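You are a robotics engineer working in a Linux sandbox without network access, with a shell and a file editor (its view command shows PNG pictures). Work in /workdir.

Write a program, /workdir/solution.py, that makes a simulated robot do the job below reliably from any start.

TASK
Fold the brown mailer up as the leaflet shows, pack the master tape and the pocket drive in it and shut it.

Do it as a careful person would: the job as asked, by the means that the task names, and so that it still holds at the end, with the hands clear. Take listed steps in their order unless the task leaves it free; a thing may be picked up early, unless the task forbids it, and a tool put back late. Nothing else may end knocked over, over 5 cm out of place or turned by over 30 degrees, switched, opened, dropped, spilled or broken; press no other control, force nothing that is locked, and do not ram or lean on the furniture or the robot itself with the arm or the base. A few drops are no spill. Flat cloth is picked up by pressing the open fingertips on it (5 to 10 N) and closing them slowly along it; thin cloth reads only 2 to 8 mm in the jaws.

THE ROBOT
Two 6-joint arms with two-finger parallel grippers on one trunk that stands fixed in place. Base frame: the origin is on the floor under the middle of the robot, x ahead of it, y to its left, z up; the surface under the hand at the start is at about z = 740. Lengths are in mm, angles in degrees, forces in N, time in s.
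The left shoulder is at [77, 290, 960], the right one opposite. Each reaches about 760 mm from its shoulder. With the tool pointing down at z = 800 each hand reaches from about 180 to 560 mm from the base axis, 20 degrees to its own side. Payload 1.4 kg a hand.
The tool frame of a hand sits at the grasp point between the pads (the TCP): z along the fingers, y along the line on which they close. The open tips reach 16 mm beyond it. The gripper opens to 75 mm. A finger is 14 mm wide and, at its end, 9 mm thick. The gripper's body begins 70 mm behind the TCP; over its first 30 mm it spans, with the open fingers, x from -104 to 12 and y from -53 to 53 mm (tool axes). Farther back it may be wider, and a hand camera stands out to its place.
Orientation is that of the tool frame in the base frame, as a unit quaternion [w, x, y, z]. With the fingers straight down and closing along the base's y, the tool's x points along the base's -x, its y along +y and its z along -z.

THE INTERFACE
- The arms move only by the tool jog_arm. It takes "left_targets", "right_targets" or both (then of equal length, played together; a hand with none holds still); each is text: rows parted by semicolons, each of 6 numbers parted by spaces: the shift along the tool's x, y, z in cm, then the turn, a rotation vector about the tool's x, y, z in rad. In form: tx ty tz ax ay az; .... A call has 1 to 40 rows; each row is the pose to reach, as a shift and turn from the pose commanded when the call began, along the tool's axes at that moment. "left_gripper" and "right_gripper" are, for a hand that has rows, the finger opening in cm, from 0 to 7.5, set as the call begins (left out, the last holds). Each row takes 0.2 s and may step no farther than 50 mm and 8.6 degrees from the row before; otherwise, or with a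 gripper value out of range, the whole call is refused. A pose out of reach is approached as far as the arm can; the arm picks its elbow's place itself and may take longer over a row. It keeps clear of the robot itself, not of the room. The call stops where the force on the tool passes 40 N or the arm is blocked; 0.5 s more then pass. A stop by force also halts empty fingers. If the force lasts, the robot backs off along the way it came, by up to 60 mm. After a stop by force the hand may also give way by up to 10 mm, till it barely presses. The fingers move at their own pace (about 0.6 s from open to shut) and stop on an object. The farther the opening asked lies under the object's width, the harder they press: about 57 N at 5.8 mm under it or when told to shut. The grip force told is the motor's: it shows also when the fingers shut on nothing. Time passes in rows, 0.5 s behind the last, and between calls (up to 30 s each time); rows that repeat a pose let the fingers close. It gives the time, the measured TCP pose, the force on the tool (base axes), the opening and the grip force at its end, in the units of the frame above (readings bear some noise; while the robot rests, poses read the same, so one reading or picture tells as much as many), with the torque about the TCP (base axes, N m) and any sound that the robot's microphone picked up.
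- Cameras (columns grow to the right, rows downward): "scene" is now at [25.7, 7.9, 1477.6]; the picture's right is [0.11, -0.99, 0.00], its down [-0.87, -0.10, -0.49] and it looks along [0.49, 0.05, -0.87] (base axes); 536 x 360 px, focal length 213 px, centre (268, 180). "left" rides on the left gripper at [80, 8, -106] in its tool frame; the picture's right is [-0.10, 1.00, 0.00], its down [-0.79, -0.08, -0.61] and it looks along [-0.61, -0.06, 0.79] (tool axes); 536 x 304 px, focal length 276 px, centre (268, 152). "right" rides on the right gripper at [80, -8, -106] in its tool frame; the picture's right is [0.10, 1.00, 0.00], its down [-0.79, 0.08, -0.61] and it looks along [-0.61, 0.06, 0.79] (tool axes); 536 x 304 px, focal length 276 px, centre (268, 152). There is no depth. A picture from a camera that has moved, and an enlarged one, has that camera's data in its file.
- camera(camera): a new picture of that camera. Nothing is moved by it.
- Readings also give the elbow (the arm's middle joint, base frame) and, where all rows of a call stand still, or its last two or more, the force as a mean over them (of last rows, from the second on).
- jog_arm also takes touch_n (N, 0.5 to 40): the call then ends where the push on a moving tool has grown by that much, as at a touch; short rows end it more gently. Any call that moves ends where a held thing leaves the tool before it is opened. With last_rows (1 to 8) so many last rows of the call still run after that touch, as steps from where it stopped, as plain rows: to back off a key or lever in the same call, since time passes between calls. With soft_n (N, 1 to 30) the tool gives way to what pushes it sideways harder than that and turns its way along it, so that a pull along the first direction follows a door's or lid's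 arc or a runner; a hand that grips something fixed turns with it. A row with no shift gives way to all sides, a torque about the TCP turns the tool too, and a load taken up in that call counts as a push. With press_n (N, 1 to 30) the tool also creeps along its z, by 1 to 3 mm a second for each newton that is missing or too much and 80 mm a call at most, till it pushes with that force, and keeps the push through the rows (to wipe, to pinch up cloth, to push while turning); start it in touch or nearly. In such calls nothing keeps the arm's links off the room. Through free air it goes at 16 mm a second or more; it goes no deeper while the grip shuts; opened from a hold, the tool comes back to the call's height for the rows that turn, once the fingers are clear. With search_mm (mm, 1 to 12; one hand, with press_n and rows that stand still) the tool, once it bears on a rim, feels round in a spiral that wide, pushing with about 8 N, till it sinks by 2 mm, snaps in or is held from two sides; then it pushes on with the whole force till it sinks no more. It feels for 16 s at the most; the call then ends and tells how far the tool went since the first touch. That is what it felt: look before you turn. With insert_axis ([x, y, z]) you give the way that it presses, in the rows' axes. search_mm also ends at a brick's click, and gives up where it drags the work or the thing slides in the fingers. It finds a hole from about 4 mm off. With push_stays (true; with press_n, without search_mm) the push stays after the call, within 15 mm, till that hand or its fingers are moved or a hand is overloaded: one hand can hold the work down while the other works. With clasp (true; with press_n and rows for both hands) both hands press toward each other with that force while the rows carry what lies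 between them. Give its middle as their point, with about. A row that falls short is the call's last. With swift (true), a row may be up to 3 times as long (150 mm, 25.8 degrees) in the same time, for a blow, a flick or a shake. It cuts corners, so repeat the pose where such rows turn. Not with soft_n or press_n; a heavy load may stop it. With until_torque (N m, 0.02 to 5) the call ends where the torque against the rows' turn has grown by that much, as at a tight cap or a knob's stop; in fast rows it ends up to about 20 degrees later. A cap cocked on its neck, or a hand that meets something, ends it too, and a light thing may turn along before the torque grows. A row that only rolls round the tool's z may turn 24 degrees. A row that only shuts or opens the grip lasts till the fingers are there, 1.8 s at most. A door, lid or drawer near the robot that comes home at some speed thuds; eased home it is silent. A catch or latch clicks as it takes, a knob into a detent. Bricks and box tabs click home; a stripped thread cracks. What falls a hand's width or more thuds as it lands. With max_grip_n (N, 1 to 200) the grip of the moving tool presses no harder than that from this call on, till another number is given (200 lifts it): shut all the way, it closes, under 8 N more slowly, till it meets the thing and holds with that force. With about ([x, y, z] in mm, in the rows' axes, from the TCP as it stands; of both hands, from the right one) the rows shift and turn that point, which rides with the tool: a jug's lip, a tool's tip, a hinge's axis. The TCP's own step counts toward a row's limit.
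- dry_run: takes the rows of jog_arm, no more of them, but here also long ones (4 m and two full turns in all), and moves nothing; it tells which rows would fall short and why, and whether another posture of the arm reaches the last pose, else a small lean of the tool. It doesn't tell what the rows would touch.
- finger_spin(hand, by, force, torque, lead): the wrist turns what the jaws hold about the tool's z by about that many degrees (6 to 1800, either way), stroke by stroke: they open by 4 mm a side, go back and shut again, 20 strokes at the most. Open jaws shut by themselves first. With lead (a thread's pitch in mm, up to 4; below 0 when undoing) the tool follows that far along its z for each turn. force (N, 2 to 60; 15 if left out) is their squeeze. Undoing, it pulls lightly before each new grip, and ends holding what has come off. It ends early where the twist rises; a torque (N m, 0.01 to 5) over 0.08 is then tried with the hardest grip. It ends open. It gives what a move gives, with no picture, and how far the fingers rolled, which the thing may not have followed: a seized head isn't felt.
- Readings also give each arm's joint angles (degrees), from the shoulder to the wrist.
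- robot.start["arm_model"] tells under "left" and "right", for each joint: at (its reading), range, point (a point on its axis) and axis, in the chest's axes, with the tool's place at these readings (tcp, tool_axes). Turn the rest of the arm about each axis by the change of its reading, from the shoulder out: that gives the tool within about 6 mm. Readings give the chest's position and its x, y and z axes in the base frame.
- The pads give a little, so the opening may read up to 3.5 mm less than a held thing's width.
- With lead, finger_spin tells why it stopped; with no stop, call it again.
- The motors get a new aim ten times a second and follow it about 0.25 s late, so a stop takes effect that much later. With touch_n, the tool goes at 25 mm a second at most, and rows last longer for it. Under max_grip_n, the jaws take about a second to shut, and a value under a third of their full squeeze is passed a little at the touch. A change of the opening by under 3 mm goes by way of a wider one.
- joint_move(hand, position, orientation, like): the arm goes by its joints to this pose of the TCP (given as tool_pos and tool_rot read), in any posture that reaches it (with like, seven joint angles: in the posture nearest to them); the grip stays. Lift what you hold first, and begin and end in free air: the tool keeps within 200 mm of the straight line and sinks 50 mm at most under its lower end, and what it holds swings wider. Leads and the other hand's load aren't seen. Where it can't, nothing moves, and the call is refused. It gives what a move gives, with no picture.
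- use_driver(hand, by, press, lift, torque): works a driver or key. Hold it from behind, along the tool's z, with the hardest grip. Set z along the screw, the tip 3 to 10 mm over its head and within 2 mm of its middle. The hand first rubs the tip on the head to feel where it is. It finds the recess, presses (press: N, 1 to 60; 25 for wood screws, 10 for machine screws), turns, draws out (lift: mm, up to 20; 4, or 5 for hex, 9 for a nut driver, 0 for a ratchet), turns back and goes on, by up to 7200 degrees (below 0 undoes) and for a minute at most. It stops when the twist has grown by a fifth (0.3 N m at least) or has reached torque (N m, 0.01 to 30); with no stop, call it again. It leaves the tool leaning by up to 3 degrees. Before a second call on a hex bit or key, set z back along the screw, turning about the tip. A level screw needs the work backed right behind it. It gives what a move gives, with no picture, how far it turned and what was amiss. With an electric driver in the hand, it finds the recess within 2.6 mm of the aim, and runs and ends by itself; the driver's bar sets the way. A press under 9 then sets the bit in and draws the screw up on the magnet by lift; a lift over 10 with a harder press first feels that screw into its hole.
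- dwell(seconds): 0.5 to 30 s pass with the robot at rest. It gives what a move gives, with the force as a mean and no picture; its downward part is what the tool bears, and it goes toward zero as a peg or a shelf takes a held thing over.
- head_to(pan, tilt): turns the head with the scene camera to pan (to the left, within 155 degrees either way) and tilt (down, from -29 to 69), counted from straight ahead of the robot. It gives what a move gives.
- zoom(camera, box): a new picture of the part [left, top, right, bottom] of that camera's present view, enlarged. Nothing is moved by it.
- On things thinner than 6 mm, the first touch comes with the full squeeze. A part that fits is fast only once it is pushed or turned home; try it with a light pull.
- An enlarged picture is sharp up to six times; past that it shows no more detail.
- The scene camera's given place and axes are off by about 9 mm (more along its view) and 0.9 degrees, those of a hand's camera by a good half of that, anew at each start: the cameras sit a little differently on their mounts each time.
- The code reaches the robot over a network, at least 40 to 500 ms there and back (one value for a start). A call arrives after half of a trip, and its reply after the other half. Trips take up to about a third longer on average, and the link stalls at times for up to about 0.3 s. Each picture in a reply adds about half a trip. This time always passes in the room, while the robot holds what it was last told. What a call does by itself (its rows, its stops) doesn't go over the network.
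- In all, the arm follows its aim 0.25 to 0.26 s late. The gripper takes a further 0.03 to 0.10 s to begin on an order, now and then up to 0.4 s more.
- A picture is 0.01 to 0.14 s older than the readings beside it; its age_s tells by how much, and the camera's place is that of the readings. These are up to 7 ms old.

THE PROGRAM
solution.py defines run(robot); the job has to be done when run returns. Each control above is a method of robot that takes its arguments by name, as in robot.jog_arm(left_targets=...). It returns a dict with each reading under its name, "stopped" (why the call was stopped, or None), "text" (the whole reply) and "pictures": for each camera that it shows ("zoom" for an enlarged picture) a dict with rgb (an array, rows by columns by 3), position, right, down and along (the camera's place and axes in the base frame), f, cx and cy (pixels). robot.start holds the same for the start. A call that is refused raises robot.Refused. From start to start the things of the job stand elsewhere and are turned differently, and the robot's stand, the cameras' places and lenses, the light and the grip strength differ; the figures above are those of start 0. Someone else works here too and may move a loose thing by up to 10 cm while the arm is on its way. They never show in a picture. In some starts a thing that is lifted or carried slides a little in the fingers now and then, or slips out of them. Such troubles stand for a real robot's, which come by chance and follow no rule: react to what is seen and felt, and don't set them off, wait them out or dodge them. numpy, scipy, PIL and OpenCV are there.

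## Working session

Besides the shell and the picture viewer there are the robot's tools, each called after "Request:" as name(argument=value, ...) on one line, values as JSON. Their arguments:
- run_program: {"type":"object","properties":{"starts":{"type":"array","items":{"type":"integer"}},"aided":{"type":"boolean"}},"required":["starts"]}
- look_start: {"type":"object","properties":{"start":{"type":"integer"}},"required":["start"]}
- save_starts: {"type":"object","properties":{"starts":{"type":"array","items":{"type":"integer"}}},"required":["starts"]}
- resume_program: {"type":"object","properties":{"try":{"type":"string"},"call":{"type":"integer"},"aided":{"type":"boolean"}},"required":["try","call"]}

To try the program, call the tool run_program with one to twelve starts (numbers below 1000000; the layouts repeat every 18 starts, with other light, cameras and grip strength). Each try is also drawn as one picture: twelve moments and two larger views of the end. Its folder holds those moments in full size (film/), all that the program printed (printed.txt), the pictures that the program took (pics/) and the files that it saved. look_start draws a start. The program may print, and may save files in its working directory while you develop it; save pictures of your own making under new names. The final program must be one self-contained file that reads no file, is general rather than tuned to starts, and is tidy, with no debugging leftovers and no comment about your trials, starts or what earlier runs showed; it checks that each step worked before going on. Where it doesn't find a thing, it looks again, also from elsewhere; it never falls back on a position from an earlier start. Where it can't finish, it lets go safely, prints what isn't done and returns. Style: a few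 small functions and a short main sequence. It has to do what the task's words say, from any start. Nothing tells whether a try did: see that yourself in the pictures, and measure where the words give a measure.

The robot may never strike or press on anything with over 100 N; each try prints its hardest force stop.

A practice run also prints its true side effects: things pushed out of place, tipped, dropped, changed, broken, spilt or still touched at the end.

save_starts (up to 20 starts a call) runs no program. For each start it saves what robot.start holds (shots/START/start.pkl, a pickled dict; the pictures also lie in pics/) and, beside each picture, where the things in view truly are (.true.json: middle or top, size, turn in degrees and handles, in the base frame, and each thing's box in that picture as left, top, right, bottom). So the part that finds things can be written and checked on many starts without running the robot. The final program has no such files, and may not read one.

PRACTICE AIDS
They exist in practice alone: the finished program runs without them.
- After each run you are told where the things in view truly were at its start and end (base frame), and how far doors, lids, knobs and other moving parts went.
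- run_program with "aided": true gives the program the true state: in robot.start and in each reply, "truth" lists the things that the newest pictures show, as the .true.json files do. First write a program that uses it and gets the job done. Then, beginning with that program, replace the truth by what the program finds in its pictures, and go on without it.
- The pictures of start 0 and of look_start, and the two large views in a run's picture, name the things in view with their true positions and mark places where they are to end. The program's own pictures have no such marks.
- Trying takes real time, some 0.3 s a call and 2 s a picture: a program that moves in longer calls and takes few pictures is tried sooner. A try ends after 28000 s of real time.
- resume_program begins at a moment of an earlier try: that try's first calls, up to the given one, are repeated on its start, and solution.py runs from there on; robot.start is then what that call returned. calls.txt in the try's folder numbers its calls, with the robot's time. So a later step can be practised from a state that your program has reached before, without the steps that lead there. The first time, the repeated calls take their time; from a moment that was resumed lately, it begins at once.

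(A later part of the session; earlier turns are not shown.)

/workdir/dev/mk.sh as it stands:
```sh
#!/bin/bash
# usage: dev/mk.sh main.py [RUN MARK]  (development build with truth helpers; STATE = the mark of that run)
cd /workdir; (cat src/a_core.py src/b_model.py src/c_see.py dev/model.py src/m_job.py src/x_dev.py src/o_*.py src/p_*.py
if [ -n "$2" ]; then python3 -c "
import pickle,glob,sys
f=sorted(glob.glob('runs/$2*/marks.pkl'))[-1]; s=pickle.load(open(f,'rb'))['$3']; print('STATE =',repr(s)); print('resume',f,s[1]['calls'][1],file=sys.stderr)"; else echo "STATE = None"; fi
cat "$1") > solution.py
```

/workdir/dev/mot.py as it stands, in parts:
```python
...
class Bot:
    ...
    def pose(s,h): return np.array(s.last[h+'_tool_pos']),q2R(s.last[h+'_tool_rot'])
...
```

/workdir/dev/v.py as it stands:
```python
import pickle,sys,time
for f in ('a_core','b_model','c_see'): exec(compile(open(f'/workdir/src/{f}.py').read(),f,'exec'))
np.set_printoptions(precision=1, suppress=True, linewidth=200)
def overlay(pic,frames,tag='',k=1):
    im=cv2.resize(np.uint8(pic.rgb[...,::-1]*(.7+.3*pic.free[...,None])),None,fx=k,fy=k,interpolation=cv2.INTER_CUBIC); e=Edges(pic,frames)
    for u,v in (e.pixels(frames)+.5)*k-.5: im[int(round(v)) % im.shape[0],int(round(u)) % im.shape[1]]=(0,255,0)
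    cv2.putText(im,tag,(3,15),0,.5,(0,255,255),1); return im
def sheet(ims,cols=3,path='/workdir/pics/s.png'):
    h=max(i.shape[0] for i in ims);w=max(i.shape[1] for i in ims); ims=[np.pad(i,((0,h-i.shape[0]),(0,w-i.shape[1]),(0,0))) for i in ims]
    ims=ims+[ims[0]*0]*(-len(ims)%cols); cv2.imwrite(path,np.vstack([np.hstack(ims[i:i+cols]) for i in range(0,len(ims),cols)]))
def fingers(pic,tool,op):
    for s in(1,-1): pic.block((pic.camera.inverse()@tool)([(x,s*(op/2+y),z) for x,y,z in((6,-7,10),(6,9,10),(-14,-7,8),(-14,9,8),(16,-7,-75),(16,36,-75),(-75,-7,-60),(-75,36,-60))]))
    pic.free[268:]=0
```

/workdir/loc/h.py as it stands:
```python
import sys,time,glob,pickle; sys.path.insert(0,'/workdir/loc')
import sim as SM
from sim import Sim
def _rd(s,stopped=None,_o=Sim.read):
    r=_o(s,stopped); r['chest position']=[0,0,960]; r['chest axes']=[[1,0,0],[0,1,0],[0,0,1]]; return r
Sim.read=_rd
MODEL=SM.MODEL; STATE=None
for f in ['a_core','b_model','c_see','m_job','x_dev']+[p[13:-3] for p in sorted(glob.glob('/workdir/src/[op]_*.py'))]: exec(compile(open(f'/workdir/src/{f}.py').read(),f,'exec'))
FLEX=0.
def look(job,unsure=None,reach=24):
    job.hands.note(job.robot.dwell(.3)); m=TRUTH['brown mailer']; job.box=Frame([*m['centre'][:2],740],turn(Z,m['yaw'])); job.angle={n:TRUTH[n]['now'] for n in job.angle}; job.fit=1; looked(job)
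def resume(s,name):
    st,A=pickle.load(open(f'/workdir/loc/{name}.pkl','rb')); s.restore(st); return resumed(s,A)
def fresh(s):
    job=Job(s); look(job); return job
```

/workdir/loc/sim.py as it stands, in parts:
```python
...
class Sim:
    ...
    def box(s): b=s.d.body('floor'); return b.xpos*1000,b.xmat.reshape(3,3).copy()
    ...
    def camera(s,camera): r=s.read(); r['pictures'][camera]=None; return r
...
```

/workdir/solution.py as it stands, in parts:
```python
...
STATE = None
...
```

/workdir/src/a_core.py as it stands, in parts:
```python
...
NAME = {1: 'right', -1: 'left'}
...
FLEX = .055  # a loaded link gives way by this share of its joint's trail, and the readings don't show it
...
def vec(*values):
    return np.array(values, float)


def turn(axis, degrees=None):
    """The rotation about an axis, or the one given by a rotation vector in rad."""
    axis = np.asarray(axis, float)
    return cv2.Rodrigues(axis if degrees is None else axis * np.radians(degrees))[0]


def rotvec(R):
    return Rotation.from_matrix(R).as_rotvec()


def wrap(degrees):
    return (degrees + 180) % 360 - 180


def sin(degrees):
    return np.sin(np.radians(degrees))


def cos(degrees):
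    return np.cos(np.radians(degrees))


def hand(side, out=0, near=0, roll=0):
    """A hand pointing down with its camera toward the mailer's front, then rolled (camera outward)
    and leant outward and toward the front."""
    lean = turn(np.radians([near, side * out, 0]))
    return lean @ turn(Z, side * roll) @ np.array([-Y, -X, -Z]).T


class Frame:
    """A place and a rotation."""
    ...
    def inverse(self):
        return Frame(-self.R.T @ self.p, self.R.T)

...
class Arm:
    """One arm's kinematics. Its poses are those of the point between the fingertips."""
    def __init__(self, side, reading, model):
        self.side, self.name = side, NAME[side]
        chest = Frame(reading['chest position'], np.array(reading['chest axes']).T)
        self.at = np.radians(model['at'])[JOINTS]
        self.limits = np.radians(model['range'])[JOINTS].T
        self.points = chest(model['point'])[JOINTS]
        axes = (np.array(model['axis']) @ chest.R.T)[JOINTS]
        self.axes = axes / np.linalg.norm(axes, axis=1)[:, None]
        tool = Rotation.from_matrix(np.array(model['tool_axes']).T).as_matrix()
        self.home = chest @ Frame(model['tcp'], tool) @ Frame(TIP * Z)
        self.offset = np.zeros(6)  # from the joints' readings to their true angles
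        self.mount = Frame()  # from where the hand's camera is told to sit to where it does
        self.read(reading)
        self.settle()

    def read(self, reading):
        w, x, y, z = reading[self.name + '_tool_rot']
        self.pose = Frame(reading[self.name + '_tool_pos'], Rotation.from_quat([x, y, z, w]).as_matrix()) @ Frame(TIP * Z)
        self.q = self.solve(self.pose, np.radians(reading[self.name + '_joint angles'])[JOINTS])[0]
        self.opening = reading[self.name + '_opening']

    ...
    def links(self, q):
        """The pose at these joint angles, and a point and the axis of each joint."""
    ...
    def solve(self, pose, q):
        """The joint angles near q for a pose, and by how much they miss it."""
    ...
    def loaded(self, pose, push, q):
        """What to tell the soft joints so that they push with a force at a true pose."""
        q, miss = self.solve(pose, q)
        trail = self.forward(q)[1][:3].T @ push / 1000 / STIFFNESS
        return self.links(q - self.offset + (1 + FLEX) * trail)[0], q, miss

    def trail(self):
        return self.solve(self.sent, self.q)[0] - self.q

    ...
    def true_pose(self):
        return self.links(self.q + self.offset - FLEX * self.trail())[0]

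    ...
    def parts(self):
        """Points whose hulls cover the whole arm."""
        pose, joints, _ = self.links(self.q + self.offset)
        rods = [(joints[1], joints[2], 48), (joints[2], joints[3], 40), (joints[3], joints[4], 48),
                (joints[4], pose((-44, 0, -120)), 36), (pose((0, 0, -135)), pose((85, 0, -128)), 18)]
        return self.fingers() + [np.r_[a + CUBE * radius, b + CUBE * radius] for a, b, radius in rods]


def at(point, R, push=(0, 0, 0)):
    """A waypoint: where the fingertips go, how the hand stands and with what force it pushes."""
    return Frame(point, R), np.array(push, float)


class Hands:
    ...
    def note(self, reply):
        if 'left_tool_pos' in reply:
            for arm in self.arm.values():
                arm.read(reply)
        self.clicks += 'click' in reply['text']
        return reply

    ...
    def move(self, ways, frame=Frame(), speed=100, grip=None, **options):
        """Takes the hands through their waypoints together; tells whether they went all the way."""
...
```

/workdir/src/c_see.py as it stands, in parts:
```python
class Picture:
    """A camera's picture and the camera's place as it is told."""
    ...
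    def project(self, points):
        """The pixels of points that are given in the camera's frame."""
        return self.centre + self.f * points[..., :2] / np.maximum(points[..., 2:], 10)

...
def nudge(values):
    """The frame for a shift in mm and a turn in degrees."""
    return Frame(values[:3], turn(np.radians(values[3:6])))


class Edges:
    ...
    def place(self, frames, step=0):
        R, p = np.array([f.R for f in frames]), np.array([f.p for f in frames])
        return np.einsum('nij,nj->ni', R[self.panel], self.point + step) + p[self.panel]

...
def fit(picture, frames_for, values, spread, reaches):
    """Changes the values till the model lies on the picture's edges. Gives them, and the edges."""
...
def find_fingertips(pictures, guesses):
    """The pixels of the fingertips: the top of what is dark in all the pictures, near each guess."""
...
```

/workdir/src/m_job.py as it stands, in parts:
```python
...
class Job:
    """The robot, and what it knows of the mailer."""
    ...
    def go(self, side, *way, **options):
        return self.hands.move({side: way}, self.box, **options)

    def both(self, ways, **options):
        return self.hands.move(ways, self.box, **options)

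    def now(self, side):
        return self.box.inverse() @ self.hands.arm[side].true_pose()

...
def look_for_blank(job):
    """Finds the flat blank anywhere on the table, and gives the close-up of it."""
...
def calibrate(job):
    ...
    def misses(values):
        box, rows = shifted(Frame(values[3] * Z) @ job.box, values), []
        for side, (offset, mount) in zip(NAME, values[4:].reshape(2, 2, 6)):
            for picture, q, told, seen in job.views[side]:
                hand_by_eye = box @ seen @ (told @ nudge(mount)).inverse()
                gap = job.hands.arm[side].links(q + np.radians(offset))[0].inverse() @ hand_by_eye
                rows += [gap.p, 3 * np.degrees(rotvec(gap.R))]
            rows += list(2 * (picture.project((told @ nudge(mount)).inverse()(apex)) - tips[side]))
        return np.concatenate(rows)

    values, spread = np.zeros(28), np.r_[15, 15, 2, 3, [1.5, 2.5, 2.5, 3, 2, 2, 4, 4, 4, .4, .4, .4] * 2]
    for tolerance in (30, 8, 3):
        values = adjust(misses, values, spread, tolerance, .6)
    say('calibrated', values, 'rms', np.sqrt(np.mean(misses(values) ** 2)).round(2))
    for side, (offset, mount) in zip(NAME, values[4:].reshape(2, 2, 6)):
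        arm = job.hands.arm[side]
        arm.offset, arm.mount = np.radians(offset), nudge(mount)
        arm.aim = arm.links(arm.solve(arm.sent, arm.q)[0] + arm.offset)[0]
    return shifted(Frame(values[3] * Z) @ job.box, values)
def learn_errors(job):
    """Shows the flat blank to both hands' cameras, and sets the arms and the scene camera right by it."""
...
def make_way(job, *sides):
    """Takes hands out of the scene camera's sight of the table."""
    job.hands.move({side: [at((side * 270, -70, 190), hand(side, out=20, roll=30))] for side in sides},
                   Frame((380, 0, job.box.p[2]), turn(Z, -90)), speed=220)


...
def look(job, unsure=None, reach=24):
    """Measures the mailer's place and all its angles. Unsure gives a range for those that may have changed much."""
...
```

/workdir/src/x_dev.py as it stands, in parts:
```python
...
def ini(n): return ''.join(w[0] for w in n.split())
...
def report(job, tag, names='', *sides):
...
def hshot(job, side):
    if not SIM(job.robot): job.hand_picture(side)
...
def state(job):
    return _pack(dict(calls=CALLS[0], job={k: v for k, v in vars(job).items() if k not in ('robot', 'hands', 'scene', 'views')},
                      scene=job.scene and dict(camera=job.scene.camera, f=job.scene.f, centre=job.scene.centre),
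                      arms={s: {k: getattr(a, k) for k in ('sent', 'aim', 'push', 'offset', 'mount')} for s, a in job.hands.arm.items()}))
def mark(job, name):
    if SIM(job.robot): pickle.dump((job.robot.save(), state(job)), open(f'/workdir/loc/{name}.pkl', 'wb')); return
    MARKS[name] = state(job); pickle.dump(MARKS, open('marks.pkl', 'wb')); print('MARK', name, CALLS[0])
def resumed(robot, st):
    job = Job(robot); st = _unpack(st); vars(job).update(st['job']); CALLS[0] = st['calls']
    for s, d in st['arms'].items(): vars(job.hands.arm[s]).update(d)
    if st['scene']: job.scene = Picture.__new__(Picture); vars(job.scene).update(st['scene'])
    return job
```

```bash
cd /workdir; cat > dev/v5.py <<'E'
exec(open('/workdir/dev/v.py').read())
from scipy.optimize import least_squares
apex = vec(4.7, 39.9, 0) * [(1, 1, 1), (1, -1, 1)]
def load(run):
    D,sc,zm,st=pickle.load(open(f'/workdir/runs/{run}/cal.pkl','rb')); F=pickle.load(open(f'/workdir/runs/{run}/fit.pkl','rb')); out={}
    for side in (1,-1):
        arm=Arm(side,st,st['arm_model'][NAME[side]]); rows=[]
        for d,v,pa,pt,n,f,w in F:
            if d['side']!=side or w.mean()<.4 or len(w)<100 or d['tag'] in('air4','air5','press6'): continue
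            pic=Picture(d['pic']); tool=Frame(d['p'],d['R']); cam=pic.camera@nudge(v).inverse(); told=tool.inverse()@pic.camera
            q,_=arm.solve(tool,d['q']); qs,_=arm.solve(Frame(d['sp'],d['sR']),d['q']); rows.append((d['tag'],cam,told,q-FLEX*(qs-q),q-d['q']))
        pics=[Picture(d['pic']) for d in D if d['side']==side and d['op']>70]
        out[side]=arm,rows,pics[0],find_fingertips(pics,pics[0].project(told.inverse()(apex)))
    return out
if __name__=='__main__':
  for run in ('021_start12','021_start11','021_start17'):
    for side,(arm,rows,pic,tips) in load(run).items():
        def res(x):
            r=[]
            for tag,cam,told,q,_ in rows:
                g=arm.links(q+np.radians(x[:6]))[0].inverse()@cam@(told@nudge(x[6:])).inverse(); r+=[g.p,3*np.degrees(rotvec(g.R))]
            r+=list(2*(pic.project((told@nudge(x[6:])).inverse()(apex))-tips))
            return np.r_[np.concatenate(r),x[:6]/5,x[6:9]/8,x[9:]/.4]
        o=least_squares(res,np.zeros(12),loss='soft_l1'); x=o.x
        print(run,side,'off',x[:6],'mount',x[6:],'rms %.2f'%np.sqrt(np.mean(o.fun**2)),'q-qread',np.degrees(np.abs([r[4] for r in rows]).max(0)))
        print('     ',*[arm.links(q+np.radians(x[:6]))[0].p-arm.links(q)[0].p for tag,cam,told,q,_ in rows if tag in('air0','air2','air6','air7','air10','air12')])
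E
python3 dev/v5.py
```

```text
021_start12 1 off [ 0.4 -0.5  1.2 -2.1  0.  -0.8] mount [-0.1 -2.3  1.4  0.1 -0.4  0.2] rms 0.95 q-qread [0.1 0.1 0.2 0.2 0.1 0.2]
      [ 1.7  3.7 -2.3] [ 0.8  2.4 -2.1] [-0.4  2.3 -0.5] [0.5 3.3 0.2] [-0.3  2.6  0.2] [ 0.2  3.2 -2.6]
021_start12 -1 off [-1.6  2.9 -3.8  5.3 -0.4 -1.7] mount [  1.1  -3.1 -10.3   0.   -0.2   0.3] rms 1.62 q-qread [0.  0.1 0.1 0.1 0.1 0.1]
      [-1.8 13.6 -0.9] [-1.  10.   0.4] [ 2.6 11.2 -6.3] [ 2.3 11.3 -6.7] [ 0.3 12.   0.5]
021_start11 1 off [-0.2 -0.5  1.1 -1.4 -0.3  0.3] mount [0.5 2.4 1.9 0.1 0.7 0.1] rms 0.72 q-qread [0.1 0.1 0.2 0.2 0.1 0.1]
      [ 1.5  0.9 -1.4] [ 0.2  0.3 -1.3] [ 0.2 -0.3  0.5] [-0.  -0.2 -0.4] [ 1.4  0.9 -1.3]
021_start11 -1 off [-0.9  0.6 -0.3  0.8 -0.9 -0.1] mount [-1.   5.6 -1.4  0.1 -0.2 -0.2] rms 0.78 q-qread [0.1 0.1 0.2 0.2 0.1 0.1]
      [-0.4  4.3 -2.1] [-1.5  3.1 -1.4] [ 0.3  4.5 -1.5] [-0.1  4.5 -2.7] [-0.4  4.4 -3.8] [ 0.5  3.7 -1. ]
021_start17 1 off [-0.6  2.8 -4.3  5.2  2.1  0.6] mount [-0.5  2.2  2.5 -0.2  0.5  0. ] rms 1.73 q-qread [0.1 0.1 0.2 0.2 0.1 0.1]
      [  1.4 -12.3  -0.8] [ 4.1 -9.3  0.2] [ 5.9 -8.  -9. ] [ 5.5 -9.7 -7.4] [ 7.1 -8.  -2.9] [  3.  -11.5  -2.1]
021_start17 -1 off [-0.3 -2.3  4.3 -4.7 -2.   2. ] mount [ 2.6  7.5  3.9  0.3 -0.3 -0.2] rms 0.96 q-qread [0.1 0.1 0.1 0.1 0.1 0.1]
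      [-0.6 -6.4 -2.7] [-4.4 -4.8 -2.6] [-6.4 -2.2  3.4] [-1.  -5.6 -1.2]
```

```bash
cd /workdir; cat > dev/v6.py <<'E'
__name__='x'; exec(open('/workdir/dev/v5.py').read())
for run,side in (('021_start12',-1),('021_start17',1),('021_start17',-1),('021_start12',1)):
    arm,rows,pic,tips=load(run)[side]
    for mode in ('joints','tool','both','gain','base'):
        def res(x,show=0):
            r=[]
            for tag,cam,told,q,_ in rows:
                qq=q+np.radians(x[:6])
                if mode=='gain': qq=qq+(q-rows[0][3])*x[12:]/57
                p=arm.links(qq)[0]
                if mode in('tool','both'): p=p@nudge(x[12:])
                if mode=='base': p=Frame(p.p+x[12:15],turn(np.radians(x[15:]))@p.R)
                t=cam@(told@nudge(x[6:12])).inverse(); g=np.r_[t.p-p.p,3*np.degrees(rotvec(t.R@p.R.T))]; r+=[g]
                if show: print('   ',tag,g)
            r+=list(2*(pic.project((told@nudge(x[6:12])).inverse()(apex))-tips))
            return np.r_[np.concatenate(r),x[:6]/(5 if mode!='tool' else .01),x[6:9]/8,x[9:12]/.4,x[12:]/5]
        o=least_squares(res,np.zeros(18),loss='soft_l1'); x=o.x
        print(run,side,mode,'off',x[:6],'mount',x[6:12],'extra',x[12:],'cost %.1f'%o.cost)
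        if mode=='joints' and run=='021_start17' and side==1: res(x,1)
E
python3 dev/v6.py
```

```text
021_start12 -1 joints off [-1.6  2.9 -3.8  5.3 -0.4 -1.6] mount [  1.3  -3.2 -10.1   0.   -0.3   0.3] extra [0. 0. 0. 0. 0. 0.] cost 52.6
021_start12 -1 tool off [-0.  0.  0.  0.  0. -0.] mount [  0.8  -3.1 -11.1   0.1  -0.    0.2] extra [-0.6 12.5  2.  -1.4  3.7  0.2] cost 156.6
021_start12 -1 both off [-1.9  2.3 -2.8  5.1 -0.2 -0. ] mount [  0.8  -3.1 -11.2   0.   -0.    0.2] extra [-3.6 -3.   0.7  0.4 -0.1  2.1] cost 43.0
021_start12 -1 gain off [-1.8  3.  -4.   5.  -0.6 -1.9] mount [  0.6  -3.4 -10.2  -0.1  -0.    0.4] extra [-2.2 -2.  -0.3 -1.2  0.3  0.2] cost 29.8
021_start12 -1 base off [-0.9  0.1  0.8  3.4 -1.4 -0.6] mount [  1.4  -3.5 -10.7  -0.1  -0.2   0.2] extra [17.2  0.7 -2.4  1.  -0.3 -0.4] cost 18.2
021_start17 1 joints off [-0.6  2.8 -4.3  5.2  2.2  0.7] mount [-0.6  2.1  2.6 -0.2  0.5  0. ] extra [0. 0. 0. 0. 0. 0.] cost 68.9
    air0 [ 3.4  0.8  0.2 -0.4  0.8  0.3]
    air1 [ 2.3  0.9  1.1 -0.7  0.1  0.6]
    air2 [ 0.6 -1.7 -1.7 -0.2 -0.4  0.2]
    air3 [ 3.5  0.3  0.9 -0.5 -0.4  0.1]
    air6 [-2.7  1.8  1.6 -1.7  2.6  1.6]
    touch6 [-0.6  1.1  3.9 -1.   2.5  1. ]
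    air7 [-0.5 -2.  -0.3  0.1  1.4 -0.3]
    touch7 [-0.3 -1.8  1.8  0.2  1.3 -0.5]
    air8 [ 1.3 -4.6 -2.1  1.   0.1 -0.1]
    air9 [-1.1  3.8 -1.4  1.   1.4  1.2]
    air10 [ 1.5 -6.7 -3.   0.7  1.   0.3]
    air11 [ 5.1  1.2 -1.   3.2 -1.6  0.7]
    air12 [ 3.2 -1.7  0.7 -1.3 -2.4  1.4]
021_start17 1 tool off [-0.  0.  0.  0.  0. -0.] mount [0.7 2.6 2.5 0.  0.  0.1] extra [ -3.7 -10.2   2.1   3.2   1.7   0.7] cost 224.1
021_start17 1 both off [-0.9  2.9 -4.4  5.4  2.2  0.8] mount [ 0.7  2.5  2.3 -0.   0.   0.1] extra [-0.6  2.4  0.3 -0.5 -0.3 -0.8] cost 62.1
021_start17 1 gain off [-0.8  2.9 -4.6  4.8  1.9  0.1] mount [ 0.4  1.8  2.8 -0.3  0.1  0. ] extra [-2.8 -1.2 -0.  -1.2  0.3 -0.1] cost 39.1
021_start17 1 base off [ 0.9 -0.3  0.4  3.4  2.   1.5] mount [ 0.5  2.   2.5 -0.2  0.1  0.1] extra [19.  -2.2 -3.9 -0.1  0.2 -0.2] cost 21.6
021_start17 -1 joints off [-0.3 -2.3  4.3 -4.8 -2.1  1.9] mount [ 2.5  7.6  3.9  0.3 -0.3 -0.1] extra [0. 0. 0. 0. 0. 0.] cost 26.5
021_start17 -1 tool off [ 0. -0. -0. -0. -0.  0.] mount [ 1.6  6.8  4.  -0.  -0.   0. ] extra [ 1.5 -5.6  1.3  3.2 -1.  -2.4] cost 96.2
021_start17 -1 both off [-0.1 -2.2  4.5 -5.1 -2.   0.9] mount [ 1.5  6.9  3.9 -0.   0.   0. ] extra [ 0.3  0.4 -1.1  0.4  0.5 -1.2] cost 24.2
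021_start17 -1 gain off [-0.2 -2.3  4.3 -4.5 -2.   2.4] mount [ 3.2  7.   4.3  0.  -0.6 -0.1] extra [ 0.9  0.9 -0.4 -0.1 -1.   0.3] cost 16.6
021_start17 -1 base off [ 0.  -0.1  0.7 -3.3 -2.4  2.2] mount [ 2.5  8.   3.8  0.4 -0.4 -0. ] extra [-7.5  8.4  0.6  0.2 -0.4  0.3] cost 17.1
021_start12 1 joints off [ 0.4 -0.5  1.2 -2.1  0.  -0.9] mount [-0.1 -2.3  1.3  0.1 -0.4  0.2] extra [0. 0. 0. 0. 0. 0.] cost 33.1
021_start12 1 tool off [ 0. -0. -0. -0. -0.  0.] mount [-0.9 -2.5  0.6 -0.  -0.   0.2] extra [-1.3  1.9  2.6 -0.3 -1.  -1. ] cost 61.6
021_start12 1 both off [ 0.4 -0.7  1.4 -2.2 -0.  -0.6] mount [-0.9 -2.4  0.6  0.  -0.   0.2] extra [-0.5 -0.9  1.5  0.4  0.1  0. ] cost 30.6
021_start12 1 gain off [ 0.4 -0.7  1.7 -2.1 -0.  -0.6] mount [-0.5 -2.5  1.9  0.  -0.2  0.1] extra [-0.4 -0.2 -0.5  0.  -0.8  0.2] cost 25.3
021_start12 1 base off [ 0.1  0.   0.1 -1.6 -0.2 -1.5] mount [-0.7 -2.4  1.5  0.  -0.1  0.1] extra [-4.4 -0.7 -0.7 -0.3  0.1 -0.8] cost 23.8
```

```bash
cd /workdir; python3 - <<'E'
s=open('src/a_core.py').read()
s=s.replace("""        self.mount = Frame()  #""","""        self.shift = np.zeros(3)  # from where the arm is told to stand to where it does
        self.mount = Frame()  #""")
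s=s.replace("        q, miss = self.solve(pose, q)\n        trail","        q, miss = self.solve(Frame(-self.shift) @ pose, q)\n        trail")
s=s.replace("return self.links(self.q + self.offset - FLEX * self.trail())[0]","return Frame(self.shift) @ self.links(self.q + self.offset - FLEX * self.trail())[0]")
s=s.replace("""        pose, joints, _ = self.links(self.q + self.offset)
""","""        pose, joints = self.true_pose(), self.links(self.q + self.offset)[1] + self.shift
""")
open('src/a_core.py','w').write(s)
s=open('src/m_job.py').read()
s=s.replace("""        for side, (offset, mount) in zip(NAME, values[4:].reshape(2, 2, 6)):
            for picture""","""        for side, own in zip(NAME, values[4:].reshape(2, -1)):
            offset, mount, shift = np.split(own, (6, 12))
            for picture""")
s=s.replace("gap = job.hands.arm[side].links(q + np.radians(offset))[0].inverse() @ hand_by_eye","gap = (Frame(shift) @ job.hands.arm[side].links(q + np.radians(offset))[0]).inverse() @ hand_by_eye")
s=s.replace("np.zeros(28), np.r_[15, 15, 2, 3, [1.5, 2.5, 2.5, 3, 2, 2, 4, 4, 4, .4, .4, .4] * 2]","np.zeros(34), np.r_[15, 15, 1.5, 2, [.6, .5, .6, 3, 2, 2, 4, 4, 6, .35, .35, .35, 12, 12, 5] * 2]")
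s=s.replace("""    for side, (offset, mount) in zip(NAME, values[4:].reshape(2, 2, 6)):
        arm = job.hands.arm[side]
        arm.offset, arm.mount = np.radians(offset), nudge(mount)
        arm.aim = arm.links(arm.solve(arm.sent, arm.q)[0] + arm.offset)[0]
""","""    for side, own in zip(NAME, values[4:].reshape(2, -1)):
        arm = job.hands.arm[side]
        arm.offset, arm.mount, arm.shift = np.radians(own[:6]), nudge(own[6:12]), own[12:]
        arm.aim = arm.true_pose()
""")
open('src/m_job.py','w').write(s)
s=open('src/x_dev.py').read()
s=s.replace("'offset', 'mount')","'offset', 'shift', 'mount')")
open('src/x_dev.py','w').write(s)
E
grep -n "def jac" -A12 dev/kin.py | head -30; cat dev/model.py | cut -c1-1500
```

```text
37:def jac(k,q,off):
38-    p,R,P,A=k.fk(q,True); return np.cross(A,p+R@off-P).T/1000
MODEL={'left': {'at': [-33.66, 4.52, 0.0, 99.4, 75.68, 90.59, -33.6], 'range': [[-148.0, 173.0], [-88.0, 118.0], [0.0, 0.0], [2.0, 175.0], [-88.0, 88.0], [2.0, 178.0], [-118.0, 118.0]], 'point': [[60.0, 300.0, -40.9], [76.7, 311.1, 0.0], [76.7, 311.1, 0.0], [94.0, 322.6, 263.2], [303.9, 462.4, 262.5], [337.2, 484.6, 188.8], [304.3, 463.2, 153.2]], 'axis': [[0.0, 0.0, -1.0], [-0.5543, 0.8323, 0.0], [0.0, 0.0, 0.0], [-0.5543, 0.8323, 0.0], [-0.5543, 0.8323, 0.0], [0.8323, 0.5543, 0.007], [-0.0001, -0.0125, 0.9999]], 'slides': [False, False, False, False, False, False, False], 'tcp': [260.4, 464.7, 22.2], 'tool_axes': [[-1.0, -0.0012, -0.0001], [-0.0012, 0.9999, 0.0125], [0.0001, 0.0125, -0.9999]]}, 'right': {'at': [30.56, 14.83, 0.0, 86.31, 78.97, 89.72, 30.44], 'range': [[-148.0, 173.0], [-88.0, 118.0], [0.0, 0.0], [2.0, 175.0], [-88.0, 88.0], [2.0, 178.0], [-118.0, 118.0]], 'point': [[60.0, -300.0, -40.9], [77.2, -289.8, 0.0], [77.2, -289.8, 0.0], [135.4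, -255.5, 255.2], [352.4, -127.4, 266.8], [386.3, -107.4, 192.7], [352.1, -127.3, 157.5]], 'axis': [[0.0, 0.0, 1.0], [-0.5084, 0.8611, 0.0], [0.0, 0.0, 0.0], [-0.5084, 0.8611, 0.0], [-0.5084, 0.8611, 0.0], [-0.8611, -0.5084, 0.0018], [-0.0041, 0.0033, -1.0]], 'slides': [False, False, False, False, False, False, False], 'tcp': [307.6, -127.0, 26.7], 'tool_axes': [[-1.0, -0.002, 0.0041], [-0.002, 1.0, 0.0033], [-0.0041, 0.0033, -1.0]]}}
SCENE0={'position': [21.2, -1.7, 1473.4], 'right': [-0.0244, -0.9997, 0.0], 'down': [-0.8998, 0.022, -0.4358], 'along': [0.4357, -0.0106, -0.9], 'f': 218.6, 'cx': 268.0, 'cy': 180.0, 'age_s': 0.122}
```

```bash
cd /workdir; cat > dev/m3.py <<'E'
def run(robot):
    job = Job(robot)
    job.hands.note(robot.head_to(pan=0, tilt=62))
    make_way(job, 1, -1)
    look_for_blank(job)
    print(learn_errors(job))
    look(job); mark(job, 'cal')
    for s, R, d in ((1, hand(1, out=0), -X), (-1, hand(-1, out=32, roll=70), Y), (1, hand(1, out=32, roll=20), X)):
        p = vec(0, 20, 3)
        job.go(s, at(p + 60 * Z, R), at(p + 15 * Z, R), grip=0, speed=200)
        job.go(s, at(p - 4 * Z, R), speed=40); report(job, 'touch', '', s)
        p = job.now(s).p
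        for k in range(6):
            job.go(s, at(p + d * 7 * k, R, -10 * Z + d * min(k, 2) * 2), speed=40); report(job, 'drag', '', s)
        job.go(s, at(job.now(s).p, R), at(job.now(s).p + 80 * Z, R))
        make_way(job, s)
        look(job, reach=48)
    mark(job, 'end')
E
dev/mk.sh dev/m3.py
```

```text
(no output)
```

Request:
run_program(starts=[12], aided=true)

```text
start 12: the program ran to its end; ended at 111 s after 62 calls; force stops 0; side effects: none; picture: runs/023_start12/film.png
truly, at the start (base frame, mm): brown mailer middle [378.0, 2.0, 741.0], turned -80.0 degrees; master tape middle [363.0, -278.0, 748.0], turned -73.0 degrees; brown mailer inside top [382.0, 3.0, 743.0], turned -80.0 degrees; pocket drive middle [552.0, -222.0, 748.0], turned 9.0 degrees; brown mailer left outer wall middle [358.0, 114.0, 741.0], turned to -0.0 degrees (shut 90.0, open 0.0); brown mailer left front ear middle [280.0, 89.0, 741.0], turned to -0.0 degrees (shut 90.0, open 0.0); brown mailer left wall top middle [352.0, 148.0, 741.0], turned to -0.0 degrees (shut 90.0, open 0.0); brown mailer left inner wall middle [346.0, 180.0, 741.0], turned to -0.0 degrees (shut 90.0, open 0.0); brown mailer front wall middle [298.0, -12.0, 741.0], turned to 0.0 degrees (shut 90.0, open 0.0); brown mailer left back ear middle [439.0, 117.0, 741.0], turned to 0.0 degrees (shut 90.0, open 0.0); brown mailer back wall middle [459.0, 17.0, 741.0], turned to -0.0 degrees (shut 90.0, open 0.0); brown mailer right inner wall middle [410.0, -176.0, 741.0], turned to -0.0 degrees (shut 90.0, open 0.0); brown mailer right front ear middle [317.0, -113.0, 741.0], turned to -0.0 degrees (shut 90.0, open 0.0); brown mailer right wall top middle [404.0, -143.0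, 741.0], turned to -0.0 degrees (shut 90.0, open 0.0); brown mailer right outer wall middle [398.0, -110.0, 741.0], turned to -0.0 degrees (shut 90.0, open 0.0); brown mailer left lid wing middle [521.0, 124.0, 741.0], turned to 0.0 degrees (shut 90.0, open 0.0)
truly, at the end (base frame, mm): brown mailer middle [405.0, 2.0, 741.0], turned -80.0 degrees; master tape middle [363.0, -278.0, 748.0], turned -73.0 degrees; brown mailer inside top [409.0, 3.0, 743.0], turned -80.0 degrees; pocket drive middle [552.0, -222.0, 748.0], turned 9.0 degrees; brown mailer left inner wall middle [373.0, 180.0, 742.0], turned to -0.0 degrees (shut 90.0, open 0.0); brown mailer left wall top middle [379.0, 148.0, 742.0], turned to -0.1 degrees (shut 90.0, open 0.0); green synth lead middle [378.0, 412.0, 743.0]; brown mailer right inner wall middle [436.0, -176.0, 743.0], turned to 0.0 degrees (shut 90.0, open 0.0); brown mailer right front ear middle [343.0, -113.0, 742.0], turned to 0.2 degrees (shut 90.0, open 0.0); brown mailer left outer wall middle [385.0, 114.0, 742.0], turned to 0.1 degrees (shut 90.0, open 0.0); brown mailer right wall top middle [430.0, -144.0, 742.0], turned to 0.0 degrees (shut 90.0, open 0.0); brown mailer left front ear middle [307.0, 89.0, 742.0], turned to 0.1 degrees (shut 90.0, open 0.0); green plug middle [473.0, 391.0, 746.0], turned -90.0 degrees; brown mailer right outer wall middle [424.0, -110.0, 742.0], turned to 0.7 degrees (shut 90.0, open 0.0); brown mailer left back ear middle [466.0, 117.0, 742.0], turned to 0.4 degrees (shut 90.0, open 0.0); green plug middle [473.0, 433.0, 746.0], turned -90.0 degrees
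truly, parts that move: brown mailer left outer wall turns from 90 (shut) to 0 (open) degrees: -0 at the start, -0 to 0.3 on the way, 0.1 at the end; brown mailer left front ear turns from 90 (shut) to 0 (open) degrees: -0 at the start, -0 to 0.1 on the way, 0.1 at the end; brown mailer left wall top turns from 90 (shut) to 0 (open) degrees: -0 at the start, -0.1 to -0 on the way, -0.1 at the end; brown mailer left inner wall turns from 90 (shut) to 0 (open) degrees: -0 at the start, -0 to -0 on the way, -0 at the end; brown mailer front wall turns from 90 (shut) to 0 (open) degrees: 0 at the start, 0 to 0.1 on the way, 0.1 at the end; brown mailer left back ear turns from 90 (shut) to 0 (open) degrees: 0 at the start, 0 to 0.4 on the way, 0.4 at the end; brown mailer back wall turns from 90 (shut) to 0 (open) degrees: -0 at the start, -0 to 0.1 on the way, 0.1 at the end; brown mailer right inner wall turns from 90 (shut) to 0 (open) degrees: -0 at the start, -0 to -0 on the way, 0 at the end
7   0.2  -0.2   0.2  -1.4   0.2  -1.   -0.8  -2.2   1.3   0.1  -0.1   0.   -9.4   2.1  -0.9  -0.2  -0.    0.5   3.9  -0.5  -0.6   1.   -3.3 -11.4   0.   -0.1   0.3  12.3   2.
  -3.3] rms 0.64
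scene [-4.2 -7.5  3.4 -0.3 -0.2  0. ]
True
look      #29 fit 0.84 box [372.1   3.6 740.7] -79.4 err [-5.9  1.6] 0.6 tilt 0 
MARK cal 29
touch     #31 t=63 box [378   2 741] -80/0  R [-1.2 20.8  2.9] F [ 0.1 -0.1 -1.1] op 0.0
drag      #32 t=64 box [378   2 741] -80/0  R [-0.4 21.6  3.2] F [  0.1  -0.3 -10.1] op 0.0
drag      #33 t=65 box [378   2 741] -80/0  R [-2.8 19.7  3.2] F [ -2.3  -0.  -10.4] op 0.0
drag      #34 t=66 box [377  11 741] -80/0  R [-13.7  20.9   3.2] F [ -3.9  -0.3 -10. ] op 0.0
drag      #35 t=68 box [377  15 742] -80/0  R [-19.2  21.3   3.2] F [ -4.2  -0.3 -10.1] op 0.0
drag      #36 t=69 box [377  20 741] -80/0  R [-27.1  22.6   3.6] F [ -4.1  -0.4 -10.2] op 0.0
drag      #37 t=70 box [376  24 741] -80/0  R [-32.2  22.6   3.9] F [ -4.1  -0.6 -10.2] op 0.0
look      #40 fit 0.83 box [370.1  26.4 740.7] -80.0 err [-5.9  1.4] -0.0 tilt 0 
touch     #42 t=81 box [376  25 741] -80/0  L [ 0.8 21.   6.2] F [ 2.2  0.4 -3.9] op 0.1
drag      #43 t=82 box [376  25 741] -80/0  L [ 1.5 20.5  5.8] F [ 0.2  0.3 -9.5] op 0.1
drag      #44 t=83 box [376  25 741] -80/0  L [-0.7 21.9  4.9] F [ 0.5  2.6 -9.9] op 0.1
drag      #45 t=84 box [384  28 741] -80/0  L [-3.2 31.9  4.7] F [  1.5   4.4 -10.4] op 0.1
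drag      #46 t=85 box [388  30 741] -81/0  L [-4.6 37.   4.6] F [  1.6   4.8 -10.9] op 0.1
drag      #47 t=86 box [392  31 741] -81/0  L [-5.6 42.9  4.2] F [  1.6   5.  -11. ] op 0.1
drag      #48 t=87 box [397  33 741] -81/0  L [-6.7 48.2  4.2] F [  1.7   5.2 -11.3] op 0.1
look      #51 fit 0.82 box [390.6  34.3 740.7] -81.0 err [-6.4  1.3] 0.0 tilt 0 
touch     #53 t=98 box [397  33 741] -81/0  R [-0.5 21.3  6.8] F [-0.9 -0.2 -1.9] op 0.0
drag      #54 t=99 box [397  33 741] -81/0  R [ 0.7 22.6  5.3] F [ 0.  -0.4 -9.6] op 0.0
drag      #55 t=101 box [397  33 741] -81/0  R [ 1.  22.1  4.8] F [ 3.5 -0.5 -8.4] op 0.0
drag      #56 t=102 box [400  22 741] -81/0  R [13.7 24.5  5. ] F [ 4.2 -0.5 -9.4] op 0.0
drag      #57 t=103 box [402  14 741] -80/0  R [21.7 25.   4.8] F [ 4.2 -0.5 -9.5] op 0.0
drag      #58 t=104 box [403   9 741] -80/0  R [27.4 25.3  4.6] F [ 4.3 -0.4 -9.3] op 0.0
drag      #59 t=105 box [405   2 741] -80/0  R [35.2 25.2  4.5] F [ 4.  -0.4 -9.3] op 0.0
look      #62 fit 0.83 box [398.7   3.4 740.7] -79.7 err [-6.3  1.4] 0.3 tilt 0 
MARK end 62
```

```bash
cd /workdir; cat > src/o_place.py <<'E'


SLIDING = .42  # friction of card on the table
SLIP = 1.27  # dragging fingers go this much farther than the card
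MIDDLE = vec(0, 45, 0)  # the flat blank lies within 230 mm of this point


def placed(job, point, where, yaw):
    """The mailer's frame with this point of it at this place."""
    R = turn(Z, yaw)
    return Frame(vec(*where, job.box.p[2]) - R @ point, R)


def drag(job, goal, spots, stance, force=6):
    """Presses fingertips on the card at the spots (by side) and slides it to the goal."""
    start, twist = job.box, wrap(goal.yaw - job.box.yaw)
    R = {side: turn(Z, -90 - start.yaw - twist / 2) @ stance[side] for side in spots}
    job.both({side: [at(spots[side] + 75 * Z, R[side]), at(spots[side] + 18 * Z, R[side])] for side in spots}, speed=200, grip=0)
    job.both({side: [at(spots[side] + 2 * Z, R[side])] for side in spots}, speed=50)
    tips = {side: job.now(side).p for side in spots}
    pivot = np.mean(list(tips.values()), axis=0)
    poses = [placed(job, pivot * (1, 1, 0), (start(pivot) + share * (goal(pivot) - start(pivot)))[:2], start.yaw + share * twist)
             for share in np.linspace(0, SLIP, 9)]
    ways = {}
    for side in spots:
        path = np.array([pose(tips[side]) for pose in poses])
        heading = np.gradient(path, axis=0)
        heading /= np.linalg.norm(heading, axis=1)[:, None] + .3
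        ways[side] = [at(path[0], start.R @ R[side], -force * Z)]
        ways[side] += [at(p, start.R @ turn(Z, twist * i / 8) @ R[side], force * (SLIDING * h - Z)) for i, (p, h) in enumerate(zip(path, heading))]
    job.hands.move(ways, speed=80)
    job.box = goal
    job.both({side: [at(job.now(side).p, R[side]), at(job.now(side).p + 75 * Z, R[side])] for side in spots}, speed=150)


def place_blank(job, where, yaw):
    for _ in range(8):
        twist = wrap(yaw - job.box.yaw)
        if abs(twist) < 6 and np.linalg.norm(job.box(MIDDLE)[:2] - where) < 12:
            return
        twist = np.clip(twist, -45, 45)
        across = turn(Z, -job.box.yaw - twist / 2) @ -Y
        drag(job, placed(job, MIDDLE, where, job.box.yaw + twist), {side: MIDDLE + side * 62 * across for side in NAME},
             {side: hand(side, out=32, roll=70) for side in NAME})
        report(job, 'dragged')
        make_way(job, *NAME)
        look(job, reach=48)
E
cat > src/p_fold.py <<'E'


def hold(job, side, point, R, force=26):
    """Presses the shut fingers on the card."""
    point = vec(*point, 5)
    job.go(side, at(point + 85 * Z, R), at(point + 15 * Z, R), speed=200, grip=0)
    job.go(side, at(point - 4 * Z, R), speed=50)
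    job.go(side, at(job.now(side).p, R, -force * Z))


def lift_off(job, side, height=90, shift=(0, 0, 0)):
    now = job.now(side)
    job.go(side, at(now.p, now.R), at(now.p + height * Z + shift, now.R), speed=150)


class Flap:
    """A wall that lies flat, and the point of its edge by which a hand raises it."""

    def __init__(self, name, side, R, pivot, edge, lift, squeeze):
        self.name, self.side, self.R, self.lift, self.squeeze = name, side, R, lift, squeeze
        self.pivot = vec(*pivot, 1.5)
        self.radius = np.linalg.norm(vec(*edge, 1.5) - self.pivot)
        self.out = (vec(*edge, 1.5) - self.pivot) / self.radius

    def along(self, angle):
        return self.out * cos(angle) + Z * sin(angle)

    def normal(self, angle):
        return Z * cos(angle) - self.out * sin(angle)

    def edge(self, angle):
        return self.pivot + self.radius * self.along(angle)

    def behind(self, angle, overlap):
        """Where the fingertips are when they lie against the flap, so far below its edge."""
        return self.edge(angle) - overlap * self.along(max(angle, 90)) + 10 * self.out


def catch_edge(job, flap):
    side, R, out = flap.side, flap.R, flap.out
    beside = flap.edge(0) + 15 * out + 3 * Z
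    job.go(side, at(beside + 60 * Z, R), at(beside + 10 * Z, R), speed=200, grip=0)
    job.go(side, at(beside - 7 * Z, R), speed=40)
    report(job, 'down', ini(flap.name), side)
    for reach in (6, 0):
        job.go(side, at(job.now(side).p - reach * out, R, -flap.squeeze * out - 2.5 * Z), speed=30)
    report(job, 'touch', ini(flap.name), side)
    return job.now(side).p - flap.edge(0)
E
cat > dev/m4.py <<'E'
def run(robot):
    job = resumed(robot, STATE) if STATE else fresh(robot)
    place_blank(job, (390, 40), -45)
    hold(job, -1, (0, 22), hand(-1, near=-35, roll=90)); report(job, 'hold', '', -1)
    mark(job, 'held')
    flap = Flap('front wall', 1, hand(1, near=0, roll=-90), (26, -51.5), (26, -112.3), 4.2, 10)
    offset = catch_edge(job, flap); hshot(job, 1)
    for a in (3, 8, 15, 25, 35, 45, 55, 65):
        job.go(1, at(flap.edge(a) + offset, flap.R, flap.lift * min(1, a / 6) * flap.normal(a) - flap.squeeze * flap.along(a)), speed=50)
        report(job, 'lift%d' % a, 'fw', 1, -1)
        if a in (8, 25, 45): hshot(job, 1)
E
cat > loc/t2.py <<'E'
exec(open('/workdir/loc/h.py').read())
s=Sim(box=(378,2,-79.7),items=((430,-350,0),(540,-350,0)),mu_t=.42); s.auto=1; s.views=[(70,25,(0,-30,60),450)]
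exec(open(sys.argv[1]).read()); run(s); s.sheet()
E
python3 loc/t2.py dev/m4.py
```

```text
look      #1 fit 1.00 box [378.   2. 740.] -79.7 err [0. 0.] 0.0 tilt 0 
dragged   #5 t=10 box [358  18 742] -54/0 
look      #7 fit 1.00 box [358.   17.6 740. ] -54.5 err [0. 0.] 0.0 tilt 0 
dragged   #11 t=20 box [357  14 742] -52/0 
look      #13 fit 1.00 box [356.8  14.1 740. ] -52.2 err [0. 0.] 0.0 tilt 0 
dragged   #17 t=30 box [356  14 742] -52/0 
look      #19 fit 1.00 box [356.4  13.6 740. ] -51.6 err [0. 0.] 0.0 tilt 0 
dragged   #23 t=40 box [356  14 742] -51/0 
look      #25 fit 1.00 box [356.3  13.5 740. ] -51.4 err [0. 0.] 0.0 tilt 0 
dragged   #29 t=51 box [356  13 742] -51/0 
look      #31 fit 1.00 box [356.2  13.4 740. ] -51.3 err [0. 0.] 0.0 tilt 0 
dragged   #35 t=61 box [356  13 742] -51/0 
look      #37 fit 1.00 box [356.1  13.3 740. ] -51.1 err [0. 0.] 0.0 tilt 0 
dragged   #41 t=71 box [356  13 742] -51/0 
look      #43 fit 1.00 box [356.1  13.3 740. ] -51.0 err [0. 0.] 0.0 tilt 0 
dragged   #47 t=81 box [356  13 742] -51/0 
look      #49 fit 1.00 box [356.1  13.3 740. ] -51.0 err [0. 0.] 0.0 tilt 0 
hold      #52 t=88 box [356  13 742] -51/0  L [-0.2 25.7  7.5] F [ -0.1  -0.  -25.9] op -0.0
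down      #54 t=93 box [356  13 742] -51/0 fw=-0 R [  26.9 -124.4    1.2] F [-0.5  0.4 -3.3] op -0.0
touch     #56 t=95 box [356  13 742] -51/0 fw=-0 R [  27.3 -120.3    1.2] F [ 0.3 10.  -2.5] op -0.0
lift3     #57 t=96 box [356  13 742] -51/0 fw=2 R [  27.7 -119.8    3.1] F [0.4 9.7 2.7] op -0.0 L [-0.1 26.3  7.5] F [ -0.1  -0.2 -25.9] op -0.0
lift8     #58 t=97 box [358  14 742] -50/0 fw=6 R [  29.1 -118.2    7.8] F [0.2 9.9 4.4] op -0.0 L [-0.  27.3  7.4] F [  0.   -0.3 -26. ] op -0.0
lift15    #59 t=97 box [358  14 742] -50/0 fw=10 R [  30.7 -116.4   12.7] F [0.1 9.8 4.9] op -0.0 L [ 0.1 28.2  7.4] F [  0.1  -0.5 -26.1] op -0.0
lift25    #60 t=98 box [359  14 742] -50/0 fw=19 R [  31.  -113.6   21.9] F [0.1 9.9 3.3] op -0.0 L [ 0.2 28.4  7.4] F [  0.1  -0.5 -26.2] op -0.0
lift35    #61 t=99 box [359  14 742] -49/0 fw=27 R [  31.1 -109.9   30. ] F [0.2 9.8 1.7] op -0.0 L [ 0.2 28.5  7.4] F [  0.1  -0.5 -26.2] op -0.0
lift45    #62 t=100 box [359  14 742] -49/0 fw=7 R [ 33.5 -55.2  47.7] F [0.2 3.8 1.6] op -0.0 L [ 0.2 28.8  7.4] F [  0.1  -0.6 -26.2] op -0.0
lift55    #63 t=101 box [359  14 742] -49/0 fw=6 R [ 35.2 -20.1  66.4] F [ 0.1  0.  -0.8] op -0.0 L [ 0.2 28.8  7.4] F [  0.1  -0.6 -26.2] op -0.0
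lift65    #64 t=102 box [359  14 742] -49/0 fw=6 R [ 36.3 -24.   63.1] F [ 0.1 -0.  -0.8] op -0.0 L [ 0.2 28.8  7.4] F [  0.1  -0.6 -26.2] op -0.0
```

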